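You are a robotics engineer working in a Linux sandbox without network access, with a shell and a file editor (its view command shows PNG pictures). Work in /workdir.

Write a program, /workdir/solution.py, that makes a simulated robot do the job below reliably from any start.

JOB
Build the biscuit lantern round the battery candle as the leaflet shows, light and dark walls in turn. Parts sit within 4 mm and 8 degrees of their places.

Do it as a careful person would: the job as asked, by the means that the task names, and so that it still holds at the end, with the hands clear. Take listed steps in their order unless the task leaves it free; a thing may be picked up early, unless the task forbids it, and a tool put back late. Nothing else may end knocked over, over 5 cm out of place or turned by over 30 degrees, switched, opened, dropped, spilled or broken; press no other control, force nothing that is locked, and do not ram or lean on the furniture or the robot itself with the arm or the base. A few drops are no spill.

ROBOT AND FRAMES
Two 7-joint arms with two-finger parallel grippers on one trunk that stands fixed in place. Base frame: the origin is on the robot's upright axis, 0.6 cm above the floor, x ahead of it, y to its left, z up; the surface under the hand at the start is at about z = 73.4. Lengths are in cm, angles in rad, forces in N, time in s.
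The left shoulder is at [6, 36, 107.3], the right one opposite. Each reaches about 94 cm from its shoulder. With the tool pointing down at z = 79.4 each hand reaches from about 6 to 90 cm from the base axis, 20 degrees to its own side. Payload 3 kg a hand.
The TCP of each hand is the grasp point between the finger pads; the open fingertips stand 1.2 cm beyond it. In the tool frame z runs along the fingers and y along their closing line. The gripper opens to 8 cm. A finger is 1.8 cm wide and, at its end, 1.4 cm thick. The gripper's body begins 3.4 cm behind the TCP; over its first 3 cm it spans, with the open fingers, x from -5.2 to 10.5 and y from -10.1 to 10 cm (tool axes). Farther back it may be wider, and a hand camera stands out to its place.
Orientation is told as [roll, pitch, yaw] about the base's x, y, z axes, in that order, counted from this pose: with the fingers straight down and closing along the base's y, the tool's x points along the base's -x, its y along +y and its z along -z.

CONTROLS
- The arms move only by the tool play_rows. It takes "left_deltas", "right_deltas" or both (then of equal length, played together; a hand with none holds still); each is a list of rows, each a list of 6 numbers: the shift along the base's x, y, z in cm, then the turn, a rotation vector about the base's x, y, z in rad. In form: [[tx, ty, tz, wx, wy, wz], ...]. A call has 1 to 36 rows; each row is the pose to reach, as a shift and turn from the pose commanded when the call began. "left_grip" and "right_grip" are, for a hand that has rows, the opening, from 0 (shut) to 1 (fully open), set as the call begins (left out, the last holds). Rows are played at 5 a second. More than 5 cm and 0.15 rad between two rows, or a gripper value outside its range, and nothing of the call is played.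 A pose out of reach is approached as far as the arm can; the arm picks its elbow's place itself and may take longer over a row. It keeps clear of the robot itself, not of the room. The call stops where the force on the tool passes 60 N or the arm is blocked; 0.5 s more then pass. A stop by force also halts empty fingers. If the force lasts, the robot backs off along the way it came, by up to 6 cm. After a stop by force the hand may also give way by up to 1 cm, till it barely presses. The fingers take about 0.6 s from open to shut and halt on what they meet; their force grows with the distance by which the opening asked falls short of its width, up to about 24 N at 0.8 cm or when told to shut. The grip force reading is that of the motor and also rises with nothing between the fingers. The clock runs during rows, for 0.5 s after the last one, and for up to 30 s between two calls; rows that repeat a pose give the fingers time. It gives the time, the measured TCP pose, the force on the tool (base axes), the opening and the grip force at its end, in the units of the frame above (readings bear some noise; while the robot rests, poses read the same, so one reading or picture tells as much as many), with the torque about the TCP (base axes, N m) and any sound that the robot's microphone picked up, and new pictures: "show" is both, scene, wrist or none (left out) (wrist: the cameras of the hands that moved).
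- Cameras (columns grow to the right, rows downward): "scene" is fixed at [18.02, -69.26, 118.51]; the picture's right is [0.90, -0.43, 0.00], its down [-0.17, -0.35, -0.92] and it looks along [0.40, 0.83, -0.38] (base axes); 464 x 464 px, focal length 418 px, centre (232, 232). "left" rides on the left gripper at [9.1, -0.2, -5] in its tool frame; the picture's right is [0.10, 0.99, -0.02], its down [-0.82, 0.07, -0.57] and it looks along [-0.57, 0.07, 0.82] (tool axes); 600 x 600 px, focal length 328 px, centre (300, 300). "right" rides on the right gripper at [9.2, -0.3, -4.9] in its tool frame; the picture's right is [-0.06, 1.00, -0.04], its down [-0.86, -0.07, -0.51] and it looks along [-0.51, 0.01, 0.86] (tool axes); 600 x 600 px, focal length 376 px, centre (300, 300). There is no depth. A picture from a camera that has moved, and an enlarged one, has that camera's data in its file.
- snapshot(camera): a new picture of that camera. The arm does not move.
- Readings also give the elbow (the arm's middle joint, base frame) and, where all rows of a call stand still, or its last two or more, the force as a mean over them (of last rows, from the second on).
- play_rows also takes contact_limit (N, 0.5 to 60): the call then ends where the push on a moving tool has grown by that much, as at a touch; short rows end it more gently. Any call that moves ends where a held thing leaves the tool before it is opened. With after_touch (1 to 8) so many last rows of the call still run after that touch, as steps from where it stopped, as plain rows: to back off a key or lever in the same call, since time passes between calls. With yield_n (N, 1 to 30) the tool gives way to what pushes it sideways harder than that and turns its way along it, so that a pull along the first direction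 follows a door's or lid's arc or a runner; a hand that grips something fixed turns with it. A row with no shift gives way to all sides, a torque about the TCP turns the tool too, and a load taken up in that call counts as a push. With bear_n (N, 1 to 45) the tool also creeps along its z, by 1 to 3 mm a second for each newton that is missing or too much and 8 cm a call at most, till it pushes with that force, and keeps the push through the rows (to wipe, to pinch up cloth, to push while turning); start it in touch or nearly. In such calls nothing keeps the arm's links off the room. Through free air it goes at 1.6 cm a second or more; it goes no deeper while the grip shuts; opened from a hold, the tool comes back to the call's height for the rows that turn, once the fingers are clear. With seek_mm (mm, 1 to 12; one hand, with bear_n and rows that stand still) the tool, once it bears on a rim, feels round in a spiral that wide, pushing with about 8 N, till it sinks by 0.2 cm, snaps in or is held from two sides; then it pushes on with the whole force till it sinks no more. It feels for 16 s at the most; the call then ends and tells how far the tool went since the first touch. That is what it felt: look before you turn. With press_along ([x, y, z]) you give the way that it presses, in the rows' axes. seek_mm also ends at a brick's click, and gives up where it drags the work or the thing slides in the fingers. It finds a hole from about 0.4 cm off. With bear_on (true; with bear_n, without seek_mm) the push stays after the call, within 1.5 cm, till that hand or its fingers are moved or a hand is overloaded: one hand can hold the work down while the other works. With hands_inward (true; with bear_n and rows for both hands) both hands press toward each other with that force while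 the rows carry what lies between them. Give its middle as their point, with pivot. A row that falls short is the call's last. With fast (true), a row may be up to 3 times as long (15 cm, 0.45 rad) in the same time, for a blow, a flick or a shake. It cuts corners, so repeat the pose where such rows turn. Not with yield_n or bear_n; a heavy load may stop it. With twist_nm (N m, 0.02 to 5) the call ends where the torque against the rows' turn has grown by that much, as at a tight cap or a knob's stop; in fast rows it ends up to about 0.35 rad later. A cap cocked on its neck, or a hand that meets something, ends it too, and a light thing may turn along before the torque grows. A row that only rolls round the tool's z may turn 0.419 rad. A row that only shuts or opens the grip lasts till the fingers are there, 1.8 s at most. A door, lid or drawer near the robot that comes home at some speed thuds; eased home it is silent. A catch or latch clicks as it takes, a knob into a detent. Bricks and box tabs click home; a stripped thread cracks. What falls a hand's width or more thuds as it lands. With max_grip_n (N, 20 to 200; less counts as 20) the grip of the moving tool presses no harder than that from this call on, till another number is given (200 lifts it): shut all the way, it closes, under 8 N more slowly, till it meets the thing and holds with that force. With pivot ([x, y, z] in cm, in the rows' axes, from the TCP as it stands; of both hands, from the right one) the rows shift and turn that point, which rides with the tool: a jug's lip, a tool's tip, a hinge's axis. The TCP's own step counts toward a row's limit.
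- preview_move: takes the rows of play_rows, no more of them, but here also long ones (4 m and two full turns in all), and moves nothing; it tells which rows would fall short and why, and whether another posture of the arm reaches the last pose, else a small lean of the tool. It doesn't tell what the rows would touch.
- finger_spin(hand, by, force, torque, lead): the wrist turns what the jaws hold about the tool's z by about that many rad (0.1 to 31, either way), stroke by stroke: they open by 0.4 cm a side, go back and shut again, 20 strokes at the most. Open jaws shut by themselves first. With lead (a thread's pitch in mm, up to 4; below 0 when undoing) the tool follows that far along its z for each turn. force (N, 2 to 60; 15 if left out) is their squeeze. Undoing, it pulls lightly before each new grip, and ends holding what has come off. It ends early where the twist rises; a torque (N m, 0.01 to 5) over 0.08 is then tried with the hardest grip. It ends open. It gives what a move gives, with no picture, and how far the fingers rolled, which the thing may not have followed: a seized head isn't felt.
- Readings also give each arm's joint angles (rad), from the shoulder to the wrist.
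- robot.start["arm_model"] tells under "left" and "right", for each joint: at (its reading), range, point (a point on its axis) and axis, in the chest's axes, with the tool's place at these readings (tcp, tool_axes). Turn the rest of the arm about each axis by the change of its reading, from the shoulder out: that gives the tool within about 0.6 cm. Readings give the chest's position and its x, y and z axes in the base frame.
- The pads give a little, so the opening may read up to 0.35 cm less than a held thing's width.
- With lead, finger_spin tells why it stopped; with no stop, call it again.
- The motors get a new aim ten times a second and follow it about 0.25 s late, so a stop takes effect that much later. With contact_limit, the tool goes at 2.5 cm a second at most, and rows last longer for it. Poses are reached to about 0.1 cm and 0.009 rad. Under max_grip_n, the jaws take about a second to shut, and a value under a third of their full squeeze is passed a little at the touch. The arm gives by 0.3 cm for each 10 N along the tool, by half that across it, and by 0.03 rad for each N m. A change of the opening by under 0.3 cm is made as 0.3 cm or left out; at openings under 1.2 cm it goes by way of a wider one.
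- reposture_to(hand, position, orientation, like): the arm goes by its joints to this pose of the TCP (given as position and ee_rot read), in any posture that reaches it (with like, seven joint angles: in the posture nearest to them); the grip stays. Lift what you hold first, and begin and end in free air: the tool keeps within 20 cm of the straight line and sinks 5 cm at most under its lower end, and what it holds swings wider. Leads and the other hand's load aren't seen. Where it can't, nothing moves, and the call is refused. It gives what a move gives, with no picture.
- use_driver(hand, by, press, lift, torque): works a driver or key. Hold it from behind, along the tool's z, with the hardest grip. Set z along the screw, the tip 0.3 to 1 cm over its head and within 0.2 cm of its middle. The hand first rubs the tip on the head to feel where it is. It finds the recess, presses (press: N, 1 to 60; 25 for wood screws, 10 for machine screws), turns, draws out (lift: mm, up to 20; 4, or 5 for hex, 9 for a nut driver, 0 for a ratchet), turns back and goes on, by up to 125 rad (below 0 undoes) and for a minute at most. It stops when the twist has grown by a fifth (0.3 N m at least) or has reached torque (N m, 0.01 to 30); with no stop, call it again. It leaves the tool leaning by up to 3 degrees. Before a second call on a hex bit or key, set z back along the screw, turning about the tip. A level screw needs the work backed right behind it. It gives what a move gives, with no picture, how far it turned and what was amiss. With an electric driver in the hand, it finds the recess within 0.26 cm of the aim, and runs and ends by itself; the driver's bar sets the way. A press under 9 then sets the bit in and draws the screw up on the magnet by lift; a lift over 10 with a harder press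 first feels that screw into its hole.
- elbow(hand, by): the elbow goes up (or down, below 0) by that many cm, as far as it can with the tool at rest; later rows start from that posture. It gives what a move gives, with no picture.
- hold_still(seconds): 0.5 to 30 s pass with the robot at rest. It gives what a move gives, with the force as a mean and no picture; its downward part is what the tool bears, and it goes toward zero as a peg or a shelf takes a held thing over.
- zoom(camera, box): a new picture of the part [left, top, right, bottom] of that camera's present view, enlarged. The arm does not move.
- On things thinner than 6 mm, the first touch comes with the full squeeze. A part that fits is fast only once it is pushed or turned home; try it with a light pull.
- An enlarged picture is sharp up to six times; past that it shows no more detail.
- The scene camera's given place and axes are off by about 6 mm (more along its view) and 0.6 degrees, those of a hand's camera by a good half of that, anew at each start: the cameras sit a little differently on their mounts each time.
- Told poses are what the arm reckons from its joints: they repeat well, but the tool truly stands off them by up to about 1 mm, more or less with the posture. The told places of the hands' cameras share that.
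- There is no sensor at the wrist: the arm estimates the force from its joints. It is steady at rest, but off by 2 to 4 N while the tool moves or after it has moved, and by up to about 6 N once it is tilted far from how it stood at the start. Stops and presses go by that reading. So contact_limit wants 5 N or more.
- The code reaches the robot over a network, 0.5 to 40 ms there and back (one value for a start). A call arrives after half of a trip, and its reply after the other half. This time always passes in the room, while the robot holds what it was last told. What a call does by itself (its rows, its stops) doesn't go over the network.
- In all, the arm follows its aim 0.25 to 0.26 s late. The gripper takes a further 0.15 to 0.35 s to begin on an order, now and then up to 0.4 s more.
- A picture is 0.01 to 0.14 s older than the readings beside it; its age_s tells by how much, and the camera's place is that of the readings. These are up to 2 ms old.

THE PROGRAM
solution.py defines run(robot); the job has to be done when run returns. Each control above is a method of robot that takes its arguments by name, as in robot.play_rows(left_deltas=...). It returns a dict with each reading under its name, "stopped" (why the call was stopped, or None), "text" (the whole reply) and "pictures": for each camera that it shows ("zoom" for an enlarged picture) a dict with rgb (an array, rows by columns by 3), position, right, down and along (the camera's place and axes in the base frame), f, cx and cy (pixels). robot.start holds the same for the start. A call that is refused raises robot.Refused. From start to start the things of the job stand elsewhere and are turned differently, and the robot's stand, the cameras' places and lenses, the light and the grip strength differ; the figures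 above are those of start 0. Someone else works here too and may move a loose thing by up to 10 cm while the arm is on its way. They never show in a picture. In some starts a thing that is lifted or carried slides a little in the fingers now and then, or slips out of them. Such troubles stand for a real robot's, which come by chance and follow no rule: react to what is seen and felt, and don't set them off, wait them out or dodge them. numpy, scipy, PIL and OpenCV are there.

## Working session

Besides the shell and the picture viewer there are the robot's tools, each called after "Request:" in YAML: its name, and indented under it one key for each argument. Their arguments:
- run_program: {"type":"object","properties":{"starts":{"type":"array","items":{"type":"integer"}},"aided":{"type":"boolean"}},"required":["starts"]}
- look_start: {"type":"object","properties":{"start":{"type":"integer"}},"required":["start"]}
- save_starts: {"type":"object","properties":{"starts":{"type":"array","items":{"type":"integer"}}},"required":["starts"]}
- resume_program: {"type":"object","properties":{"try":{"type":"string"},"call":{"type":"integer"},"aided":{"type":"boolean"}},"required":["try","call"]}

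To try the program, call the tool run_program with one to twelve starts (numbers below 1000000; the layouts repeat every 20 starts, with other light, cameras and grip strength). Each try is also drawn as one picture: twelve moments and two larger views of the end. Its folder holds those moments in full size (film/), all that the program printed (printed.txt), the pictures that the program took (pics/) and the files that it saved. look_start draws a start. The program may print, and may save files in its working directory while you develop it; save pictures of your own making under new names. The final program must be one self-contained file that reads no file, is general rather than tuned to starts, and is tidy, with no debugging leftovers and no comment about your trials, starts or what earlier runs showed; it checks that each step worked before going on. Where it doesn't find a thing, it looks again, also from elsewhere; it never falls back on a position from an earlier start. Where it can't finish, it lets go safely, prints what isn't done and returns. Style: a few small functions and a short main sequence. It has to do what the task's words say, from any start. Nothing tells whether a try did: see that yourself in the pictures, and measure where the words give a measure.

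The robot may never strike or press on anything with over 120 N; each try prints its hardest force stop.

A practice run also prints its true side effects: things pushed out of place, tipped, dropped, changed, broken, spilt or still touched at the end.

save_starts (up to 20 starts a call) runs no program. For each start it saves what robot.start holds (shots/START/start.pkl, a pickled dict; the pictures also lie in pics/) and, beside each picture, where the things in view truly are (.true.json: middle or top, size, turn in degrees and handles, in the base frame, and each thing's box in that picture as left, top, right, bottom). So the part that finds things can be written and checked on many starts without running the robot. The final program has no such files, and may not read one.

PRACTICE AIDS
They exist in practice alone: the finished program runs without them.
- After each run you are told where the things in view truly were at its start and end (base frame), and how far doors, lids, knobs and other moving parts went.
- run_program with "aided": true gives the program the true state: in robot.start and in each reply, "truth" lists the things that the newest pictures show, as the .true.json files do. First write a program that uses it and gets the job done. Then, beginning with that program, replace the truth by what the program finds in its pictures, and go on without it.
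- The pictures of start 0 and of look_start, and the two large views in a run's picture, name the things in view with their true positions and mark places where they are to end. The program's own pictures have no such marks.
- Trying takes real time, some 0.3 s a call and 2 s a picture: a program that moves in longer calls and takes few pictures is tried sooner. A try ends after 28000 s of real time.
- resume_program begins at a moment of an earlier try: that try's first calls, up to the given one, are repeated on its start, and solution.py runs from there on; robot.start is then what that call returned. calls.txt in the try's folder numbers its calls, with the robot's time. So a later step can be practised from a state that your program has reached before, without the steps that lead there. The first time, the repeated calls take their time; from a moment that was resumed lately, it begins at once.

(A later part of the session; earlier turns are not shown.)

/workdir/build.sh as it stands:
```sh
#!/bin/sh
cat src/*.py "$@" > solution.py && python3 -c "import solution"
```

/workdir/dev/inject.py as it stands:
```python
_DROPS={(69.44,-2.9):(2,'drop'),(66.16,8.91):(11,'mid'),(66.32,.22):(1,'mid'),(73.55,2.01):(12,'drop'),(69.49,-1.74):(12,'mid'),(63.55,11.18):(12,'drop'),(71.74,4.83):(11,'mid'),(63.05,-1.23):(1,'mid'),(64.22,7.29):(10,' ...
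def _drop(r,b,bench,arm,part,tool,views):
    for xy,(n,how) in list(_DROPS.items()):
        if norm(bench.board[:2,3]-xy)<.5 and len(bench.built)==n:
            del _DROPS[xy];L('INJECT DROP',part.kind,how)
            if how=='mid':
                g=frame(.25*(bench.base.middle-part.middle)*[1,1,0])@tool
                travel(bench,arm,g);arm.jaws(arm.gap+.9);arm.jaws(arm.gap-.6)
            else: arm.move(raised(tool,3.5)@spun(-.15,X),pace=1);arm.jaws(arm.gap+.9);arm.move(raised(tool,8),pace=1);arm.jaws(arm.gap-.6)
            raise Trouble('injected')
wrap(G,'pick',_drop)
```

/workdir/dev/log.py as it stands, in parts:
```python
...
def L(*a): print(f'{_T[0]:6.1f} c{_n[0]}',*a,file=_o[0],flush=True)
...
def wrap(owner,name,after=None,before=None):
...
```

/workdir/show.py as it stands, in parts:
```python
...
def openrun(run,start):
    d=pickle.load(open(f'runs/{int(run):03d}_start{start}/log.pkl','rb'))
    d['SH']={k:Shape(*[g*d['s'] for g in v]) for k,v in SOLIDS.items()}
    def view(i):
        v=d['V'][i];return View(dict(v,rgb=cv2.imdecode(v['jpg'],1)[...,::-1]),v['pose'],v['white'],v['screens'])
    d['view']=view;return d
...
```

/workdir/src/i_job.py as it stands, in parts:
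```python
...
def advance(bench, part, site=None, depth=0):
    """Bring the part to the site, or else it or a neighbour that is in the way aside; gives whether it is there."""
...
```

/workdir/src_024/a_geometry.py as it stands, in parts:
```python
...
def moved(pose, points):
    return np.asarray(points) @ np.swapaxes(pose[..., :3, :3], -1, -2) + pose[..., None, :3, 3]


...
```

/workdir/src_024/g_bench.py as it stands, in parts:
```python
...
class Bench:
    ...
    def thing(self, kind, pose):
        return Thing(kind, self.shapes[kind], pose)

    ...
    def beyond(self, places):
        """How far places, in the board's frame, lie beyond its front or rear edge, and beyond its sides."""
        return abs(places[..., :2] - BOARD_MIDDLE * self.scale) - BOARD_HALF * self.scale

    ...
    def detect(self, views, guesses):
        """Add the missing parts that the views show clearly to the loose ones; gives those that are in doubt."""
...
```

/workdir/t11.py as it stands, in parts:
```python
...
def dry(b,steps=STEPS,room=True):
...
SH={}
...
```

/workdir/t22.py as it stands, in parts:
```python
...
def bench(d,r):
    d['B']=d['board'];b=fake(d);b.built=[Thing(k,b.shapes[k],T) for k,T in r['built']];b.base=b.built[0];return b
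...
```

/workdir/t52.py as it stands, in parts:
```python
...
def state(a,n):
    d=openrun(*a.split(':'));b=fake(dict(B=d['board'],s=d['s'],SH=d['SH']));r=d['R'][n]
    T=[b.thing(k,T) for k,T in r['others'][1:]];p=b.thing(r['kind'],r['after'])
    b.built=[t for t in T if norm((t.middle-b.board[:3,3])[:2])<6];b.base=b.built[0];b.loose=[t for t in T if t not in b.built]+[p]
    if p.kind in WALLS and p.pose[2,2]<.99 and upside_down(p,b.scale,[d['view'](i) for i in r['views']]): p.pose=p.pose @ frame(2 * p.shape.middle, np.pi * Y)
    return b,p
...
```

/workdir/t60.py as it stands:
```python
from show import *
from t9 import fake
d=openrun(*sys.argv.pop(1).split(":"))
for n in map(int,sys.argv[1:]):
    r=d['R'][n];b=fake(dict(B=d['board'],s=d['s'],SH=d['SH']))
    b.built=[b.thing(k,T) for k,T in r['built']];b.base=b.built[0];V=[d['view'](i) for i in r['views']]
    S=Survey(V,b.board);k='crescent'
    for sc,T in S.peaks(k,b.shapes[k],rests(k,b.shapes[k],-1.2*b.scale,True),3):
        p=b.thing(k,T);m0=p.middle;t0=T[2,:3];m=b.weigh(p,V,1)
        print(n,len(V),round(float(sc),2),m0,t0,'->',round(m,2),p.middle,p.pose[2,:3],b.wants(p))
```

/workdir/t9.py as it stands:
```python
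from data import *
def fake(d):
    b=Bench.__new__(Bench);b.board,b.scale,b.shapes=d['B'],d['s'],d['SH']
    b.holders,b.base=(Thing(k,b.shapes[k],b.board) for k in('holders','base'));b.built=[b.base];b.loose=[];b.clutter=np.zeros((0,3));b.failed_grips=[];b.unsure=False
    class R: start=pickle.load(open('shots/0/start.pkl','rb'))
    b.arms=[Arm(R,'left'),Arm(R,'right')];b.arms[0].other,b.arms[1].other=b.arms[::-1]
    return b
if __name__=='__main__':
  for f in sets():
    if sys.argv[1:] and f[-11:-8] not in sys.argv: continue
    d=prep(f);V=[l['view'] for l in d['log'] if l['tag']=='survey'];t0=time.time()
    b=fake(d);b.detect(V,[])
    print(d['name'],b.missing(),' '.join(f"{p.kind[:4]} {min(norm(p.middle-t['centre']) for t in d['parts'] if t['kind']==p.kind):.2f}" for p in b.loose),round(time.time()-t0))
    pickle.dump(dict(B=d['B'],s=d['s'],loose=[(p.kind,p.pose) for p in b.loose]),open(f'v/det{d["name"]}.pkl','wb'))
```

```bash
cd /workdir && export OMP_NUM_THREADS=1 && sed -i 's/m=b.weigh(p,V,1)/m=b.weigh(p,V,12)/' t60.py && (python3 t60.py 24:752 231 232 233 237 238 242 & python3 t60.py 24:745 185 186; wait); cat t50.py
```

```text
185 8 0.15 [ 67.78 -16.96  75.89] [-0.93  0.    0.36] -> 0.29 [ 67.83 -16.88  75.8 ] [-0.94 -0.    0.35] True
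185 8 0.09 [ 46.95 -13.37  74.92] [0. 1. 0.] -> 0 [ 46.95 -13.37  74.92] [0. 1. 0.] True
185 8 0.08 [59.85  2.12 74.74] [-0.93  0.    0.36] -> 0 [59.85  2.12 74.74] [-0.93  0.    0.36] False
186 3 0.24 [ 67.16 -17.32  75.89] [-0.93  0.    0.36] -> 0.84 [ 67.17 -17.23  75.81] [-0.93  0.    0.38] True
186 3 0.21 [ 68.61 -16.4   74.74] [-0.93  0.    0.36] -> 0 [ 68.61 -16.4   74.74] [-0.93  0.    0.36] True
186 3 0.06 [ 70.84 -15.93  74.92] [0. 1. 0.] -> 0 [ 70.84 -15.93  74.92] [0. 1. 0.] True
231 8 0.24 [ 51.24 -20.1   75.98] [ 0.    0.96 -0.28] -> 0.53 [ 50.91 -20.27  76.31] [ 0.14  0.94 -0.31] True
231 8 0.08 [ 51.43 -23.49  75.98] [ 0.    0.96 -0.28] -> 0 [ 51.43 -23.49  75.98] [ 0.    0.96 -0.28] True
231 8 0.08 [62.12 18.56 76.17] [-0.93  0.    0.36] -> 0 [62.12 18.56 76.17] [-0.93  0.    0.36] False
232 3 0.31 [ 51.24 -20.1   75.16] [0. 1. 0.] -> 0.47 [ 50.9  -20.13  75.81] [ 0.03  1.   -0.  ] True
232 3 0.11 [ 51.43 -23.49  75.98] [ 0.    0.96 -0.28] -> 0 [ 51.43 -23.49  75.98] [ 0.    0.96 -0.28] True
232 3 0.07 [ 50.01 -23.17  76.17] [-0.93  0.    0.36] -> 0 [ 50.01 -23.17  76.17] [-0.93  0.    0.36] True
233 3 0.33 [ 51.24 -20.1   75.98] [ 0.    0.96 -0.28] -> 0.59 [ 50.94 -20.18  76.31] [ 0.08  0.95 -0.29] True
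233 3 0.1 [ 51.43 -23.49  75.98] [ 0.    0.96 -0.28] -> 0 [ 51.43 -23.49  75.98] [ 0.    0.96 -0.28] True
233 3 0.07 [ 53.21 -23.19  76.17] [-0.93  0.    0.36] -> 0 [ 53.21 -23.19  76.17] [-0.93  0.    0.36] True
237 8 0.27 [ 50.84 -20.12  75.16] [0. 1. 0.] -> 0.43 [ 51.19 -20.12  75.68] [0.02 1.   0.07] True
237 8 0.07 [ 51.81 -23.27  75.98] [ 0.    0.96 -0.28] -> 0 [ 51.81 -23.27  75.98] [ 0.    0.96 -0.28] True
237 8 0.07 [56.62 13.05 76.17] [-0.93  0.    0.36] -> 0 [56.62 13.05 76.17] [-0.93  0.    0.36] False
238 3 0.31 [ 51.24 -20.1   75.98] [ 0.    0.96 -0.28] -> 0.64 [ 50.9  -20.25  76.31] [ 0.09  0.96 -0.28] True
238 3 0.1 [ 51.44 -23.69  75.98] [ 0.    0.96 -0.28] -> 0 [ 51.44 -23.69  75.98] [ 0.    0.96 -0.28] True
238 3 0.09 [ 53.19 -22.79  76.17] [-0.93  0.    0.36] -> 0 [ 53.19 -22.79  76.17] [-0.93  0.    0.36] True
242 3 0.07 [57.85 16.12 76.17] [-0.93  0.    0.36] -> 0.14 [58.77 15.37 76.11] [-0.92  0.2   0.34] False
242 3 0.07 [56.75 14.26 76.17] [-0.93  0.    0.36] -> 0.24 [57.57 14.25 76.19] [-0.93  0.23  0.28] False
242 3 0.06 [62.94  3.79 76.17] [-0.93  0.    0.36] -> 0.22 [63.23  4.58 75.96] [-0.95 -0.02  0.3 ] False
from show import *
from t9 import fake
F=sorted(glob.glob('runs/01[89]_*/log.pkl')+glob.glob('runs/02*/log.pkl'))[int(sys.argv[1])::2]
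for f in F:
    d=openrun(f[5:8],f.split('start')[1][:3]);S=[r for r in d['R'] if r['kind']=='survey'];r=S[0]
    b=fake(dict(B=d['board'],s=d['s'],SH=d['SH']));w=b.weigh;M={}
    def weigh(p,*a,**k): M[p]=w(p,*a,**k);return M[p]
    b.weigh=weigh
    t0=time.time();b.detect([d['view'](i) for i in r['views']],[])
    full=next(r for r in S if len(r['others'])==14);T=[b.thing(k,T) for k,T in full['others'][2:]]
    err=lambda p:min(norm(p.middle-t.middle) for t in T if t.kind==p.kind)
    lo=min(b.loose,key=M.get);hi=max((p for p in M if err(p)>2.5),key=M.get)
    print(f[5:17],b.missing(),f'err {max(map(err,b.loose)):.2f} low {lo.kind} {M[lo]:.2f} false {hi.kind} {M[hi]:.2f} {time.time()-t0:.0f}s',flush=True)
```

```bash
cd /workdir && export OMP_NUM_THREADS=1 && cat > t61.py <<'E'
from t11 import *
import t11
from show import openrun
from t52 import state
t11.ALL=True
d=openrun(24,752);r=d['R'][238];b=fake(dict(B=d['board'],s=d['s'],SH=d['SH']))
b.built=[b.thing(k,T) for k,T in r['built']];b.base=b.built[0];b.detect([d['view'](i) for i in r['views']],[])
print(b.beyond(moved(inv(b.board),[b.loose[0].middle])[0]),moved(inv(b.board),[b.loose[0].middle])[0])
dry(b,['crescent'],False);print(*out)
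b,p=state('24:745',262);dry(b,['crescent'],False);print(*out)
E
python3 t61.py; (python3 t35.py crescent 0 30 > o1.txt & python3 t11.py 100 120 >o2.txt; wait); cat o1.txt o2.txt; cat t35.py
```

```text
[-5.07 -0.14] [-14.35 -30.73   0.29]
ASIDE(cr:r17/0E$4.2L) cr:r45/45E$4.6
ASIDE(cr:r1/1L) cr:r14/55
0 100 11 [-16. -29.] 108 cr:r45/45E$5.8
1 101 11 [-16. -25.] -93 ASIDE(cr:l0/0E$3.0L) cr:r45/45E$4.7
2 102 11 [-17. -30.] 6 ASIDE(cr:r0/0E$3.0L) cr:l45/45E$4.9
3 103 11 [-16. -23.] -13 cr:r54/36E$4.6
4 104 11 [-14. -19.] -105 ASIDE(cr:l1/0E$2.8L) cr:r54/36E$4.7
5 105 11 [-14. -30.] 133 cr:r45/45E$5.7
6 106 11 [-12. -28.] 159 cr:r45/45E$5.3
7 107 11 [-16. -22.] -125 TROUBLE: THE CRESCENT CANNOT BE GRIPPED WHERE IT IS FAILED
8 108 11 [-18. -24.] 10 cr:l54/36E$5.2
10 110 11 [-11. -23.] 175 cr:r45/45E$4.8
11 111 11 [-12. -21.] -100 cr:r45/45E$4.5
12 113 11 [-18. -29.] 64 cr:r45/45E$5.4
13 114 11 [-13. -29.] 170 cr:r54/36E$5.8
14 115 11 [-17. -25.] -98 TROUBLE: THE CRESCENT CANNOT BE GRIPPED WHERE IT IS FAILED
15 116 11 [-14. -22.] -164 ASIDE(cr:r0/0E$2.9L) cr:r35/55E$4.7
16 117 11 [-10. -24.] -164 cr:r45/45E$4.3
17 118 11 [-15. -22.] -117 cr:r45/45E$4.4
18 100 11 [-19. -23.] -51 cr:r54/36E$4.5
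19 101 11 [-17. -30.] 70 cr:r35/55E$5.7
20 102 11 [-17. -26.] -46 cr:r54/36E$4.5
21 103 11 [-12. -23.] -179 cr:r45/45E$4.7
22 104 11 [-15. -19.] -80 ASIDE(cr:r1/0E$2.5L) cr:l54/36E$4.7
23 105 11 [-14. -28.] 143 cr:r45/45E$5.6
24 106 11 [-15. -27.] 138 TROUBLE: THE CRESCENT CANNOT BE GRIPPED WHERE IT IS FAILED
25 107 11 [-18. -26.] 40 cr:l45/45E$5.6
26 108 11 [-17. -25.] 20 cr:l54/36E$5.4
28 110 11 [ -8. -22.] -158 ASIDE(cr:r0/0E$2.7L) cr:r54/36E$4.7
29 111 11 [-14. -21.] -65 cr:r45/45E$4.5
100 sm:r24/0$2.1 
104 ASIDE(ar:l0/0) la:r1/0$2.2 
105 la:r13/10$2.3 
109 TROUBLE: NO DOME WAS FOUND FAILED [65.  2.] ca(13,9) sm(-18,-14) la(-16,6) ro(7,-22) cr(-15,-26)
115 ASIDE(ar:r0/0!W) 
116 ASIDE(do:r4/28$2.1) 
117 ASIDE(la:r26/28) ASIDE(st:l20/20E$3.0) ASIDE(ar:l0/0) 
118 sm:r17/10$2.1 
from t11 import *
import t11
t11.ALL=True
files=sorted(glob.glob('v/det1??.pkl'))
for seed in range(int(sys.argv[2]),int(sys.argv[3])):
    g=np.random.default_rng(seed);f=files[seed%len(files)]
    d=pickle.load(open(f,'rb'));d['SH']=shapes(d['s']);b=fake(d);b.loose=[b.thing(k,T) for k,T in d['loose']]
    k={'wall':g.integers(1,7),'crescent':11,'dome':10,'candle':0,'roof':7}[sys.argv[1]]
    if b.missing(): continue
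    for kind in STEPS[:k]:
        p=min((p for p in b.loose if p.kind==kind),key=lambda p:g.random());s=site_for(b,kind);p.pose=s.bearer.pose@s.seats[0];b.loose.remove(p);b.built.append(p)
    p=next(p for p in b.loose if p.kind==STEPS[k]);b.loose.remove(p);T0=p.pose
    for i in range(500):
        T=frame([*g.normal(0,1+i/40,2),0])@T0@spun(g.normal(0,.4) if p.kind in FLAT else g.uniform(0,7))@spun(g.choice([-1,1])*(np.pi/2 if k!=7 else .2),X)
        p.pose=raised(T,b.board[2,3]-moved(T,p.shape.corners)[:,2].min())
        if clear(b,p,.1) and b.beyond(moved(inv(b.board),[p.middle])[0]).max()<0: break
    b.loose.append(p);w=moved(inv(b.board),[p.middle])[0,:2].round(),round(np.degrees(np.arctan2(-p.pose[1,2],-p.pose[0,2])))
    dry(b,[x for x in STEPS[k:] if x==STEPS[k]],False);print(seed,f[5:8],k,*w,*out,flush=True)
```

```bash
cd /workdir && for r in runs/01[6-9]_* runs/02[0-4]_*; do n=$(grep -c INJECT $r/log.txt 2>/dev/null); t=$(grep TROUBLE $r/log.txt 2>/dev/null| grep -v injected | cut -d' ' -f3- | sed 's/.*TROUBLE//' | uniq -c | head -4 | tr -s ' ' | tr '\n' ';'); [ -n "$t" ] && echo "$r inj=$n $t"; done | cut -c1-230; ls -d runs/01[6-9]_* runs/02[0-4]_* | wc -l
```

```text
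runs/016_start204 inj=0  2 the right arm stopped: stopped in row 1 (right hand): the held thing left the tool; the commanded pose is now the measured one;
runs/016_start205 inj=0  1 the large ring has moved; 1 the right arm stopped: stopped in row 7 (right hand): the force on the tool passed its limit at 60 N (the readings are from after the stop); the commanded pose is now the meas
runs/016_start206 inj=0  1 the right arm stopped: stopped in row 1 (right hand): the held thing left the tool; the commanded pose is now the measured one;
runs/016_start208 inj=0  1 the left arm stopped: stopped in row 1 (left hand): the held thing left the tool; the commanded pose is now the measured one;
runs/016_start209 inj=0  1 no dome was found; 2 the left arm stopped: stopped in row 8 (left hand): the arm was blocked (forearm on something outside); the commanded pose is now the measured one; 3 the left arm stopped: stopped in
runs/016_start215 inj=0  1 the roof has moved; 1 the grip on the crescent failed; 2 the right arm stopped: it fell short;
runs/016_start217 inj=0  1 the grip on the star wall failed; 1 the star wall cannot be gripped where it is; 8 the right arm stopped: stopped in row 1 (right hand): the held thing left the tool; the commanded pose is now the measur
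runs/018_start311 inj=0  1 the right arm stopped: stopped in row 4 (right hand): the held thing left the tool; the commanded pose is now the measured one; 1 the star wall does not sit right;
runs/018_start315 inj=0  1 the crescent does not sit right; 11 the crescent cannot be gripped where it is;
runs/018_start317 inj=0  1 the crescent does not sit right; 2 no crescent was found; 1 the crescent cannot be gripped where it is; 1 no crescent was found;
runs/019_start316 inj=0  1 the arch wall does not sit right;
runs/019_start318 inj=0  2 the small ring does not show in the fingers;
runs/019_start405 inj=1  12 the star wall cannot be gripped where it is;
runs/020_start505 inj=1  1 the right arm stopped: stopped in row 5 (right hand): the force on the tool changed by as much as was asked; the commanded pose now lies on the row's line, as far along as the tool got;
runs/020_start515 inj=0  1 the arch wall does not sit right; 8 no arch wall was found; 1 the arch wall cannot be gripped where it is; 3 no arch wall was found;
runs/020_start518 inj=0  1 the small ring has slipped out of the fingers;
runs/021_start516 inj=0  1 the candle has moved;
runs/021_start606 inj=1  1 no star wall was found; 1 the star wall cannot be gripped where it is; 10 no star wall was found;
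runs/021_start608 inj=1  1 the crescent has moved;
runs/021_start615 inj=2  1 the star wall has moved; 1 the star wall does not sit right; 1 the right arm stopped: it fell short; 12 the arch wall cannot be gripped where it is;
runs/022_start706 inj=1  1 the star wall does not go into its seat; 12 the star wall has moved;
runs/022_start714 inj=1  1 the star wall does not sit right;
runs/022_start716 inj=1  1 the large ring has moved; 1 the arch wall does not sit right; 1 the right arm stopped: stopped in row 8 (right hand): the held thing left the tool; the commanded pose is now the measured one;
runs/022_start717 inj=1  1 the crescent has moved;
runs/022_start718 inj=1  1 the arch wall does not sit right;
runs/022_start719 inj=1  2 the dome cannot be gripped where it is; 2 the dome does not sit right;
runs/024_start745 inj=1  1 the crescent does not sit right; 12 the crescent cannot be gripped where it is;
runs/024_start746 inj=1  1 the candle has moved; 1 no star wall was found;
runs/024_start747 inj=1  2 the left arm stopped: it fell short;
runs/024_start751 inj=1  1 the candle has moved;
runs/024_start752 inj=1  11 no crescent was found;
runs/024_start753 inj=1  1 the large ring has moved;
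77
```

```bash
cd /workdir && export OMP_NUM_THREADS=1 && (timeout 560 python3 t11.py 200 230 > o1.txt & timeout 560 python3 t11.py 230 260 >o2.txt; wait); cat o1.txt o2.txt | cut -c1-260
```

```text
201 ASIDE(la:r20/20) 
203 do:r3/28$2.1 
204 ASIDE(ro:r0/0) ASIDE(do:r28/28) 
205 ca:r6/36$2.0 
207 ASIDE(do:r31/21$2.3L) ASIDE(do:r8/8L) ASIDE(do:r8/8L) do:l36/55$3.1 
208 la:r20/20$2.0 
210 la:r9/10$2.1 
213 la:r3/28$2.1 
216 st:l0/0E$2.0 
217 ASIDE(la:r3/20) 
218 ASIDE(sm:l20/20) 
226 ASIDE(sm:r9/10) ASIDE(do:r0/0) 
228 st:l0/0$2.1 
229 ASIDE(st:l10/10) ASIDE(ar:l0/0) ASIDE(la:l20/20) 
231 ASIDE(la:r36/36$2.4) ASIDE(st:l10/10) TROUBLE: THE DOME CANNOT BE GRIPPED WHERE IT IS TROUBLE: THE DOME CANNOT BE GRIPPED WHERE IT IS st:l10/10E$2.8 TROUBLE: THE DOME CANNOT BE GRIPPED WHERE IT IS FAILED [75. -2.] ro(6,-14) cr(-15,-27) ca(-19,10) la(14,-6)
234 ASIDE(do:r0/0) ASIDE(ar:l0/0E$2.3) 
236 la:r19/0$2.1 
237 ASIDE(la:r17/0) 
238 TROUBLE: THE CANDLE CANNOT BE GRIPPED WHERE IT IS FAILED [74. 19.] ro(7,-21) cr(-17,-26) ca(10,21) la(14,16) sm(-16,1) do(-15,-20)
239 st:l0/0E$2.1 
240 ASIDE(la:r3/20) st:l0/0E$2.7 
243 ASIDE(sm:l20/20) 
244 sm:r2/28$2.0 
247 do:r20/20$2.0 
248 st:l10/10E$2.3 
249 ASIDE(ro:r45/45$2.3) ASIDE(sm:l20/20) ASIDE(do:l10/10) la:l20/20$2.0 
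252 la:r18/36$2.1 
253 st:l0/0$2.0 
256 ASIDE(ro:l36/36) ASIDE(sm:l20/20) 
257 ASIDE(sm:r13/20$2.3) 
259 ASIDE(do:l0/0) 
```

```bash
cd /workdir && export OMP_NUM_THREADS=1 && cat > dev/aside.py <<'E'
_ASIDE=[(64.22,7.29),(58.38,16.18),(74.14,16.04),(69.33,14.85)]
def _aside(bench,kind):
    for xy in list(_ASIDE):
        if norm(bench.board[:2,3]-xy)<.5:
            _ASIDE.remove(xy);L('INJECT ASIDE');advance(bench,next(p for p in bench.loose if p.kind=='crescent'))
wrap(G,'make_room',None,_aside)
E
sed -i "1s/.*/_DROPS={(63.55,11.18):(12,'drop'),(69.06,-3.17):(12,'mid')}/" dev/inject.py && ./build.sh dev/log.py dev/inject.py dev/aside.py && cp -r src src_025
```

```text
(no output)
```

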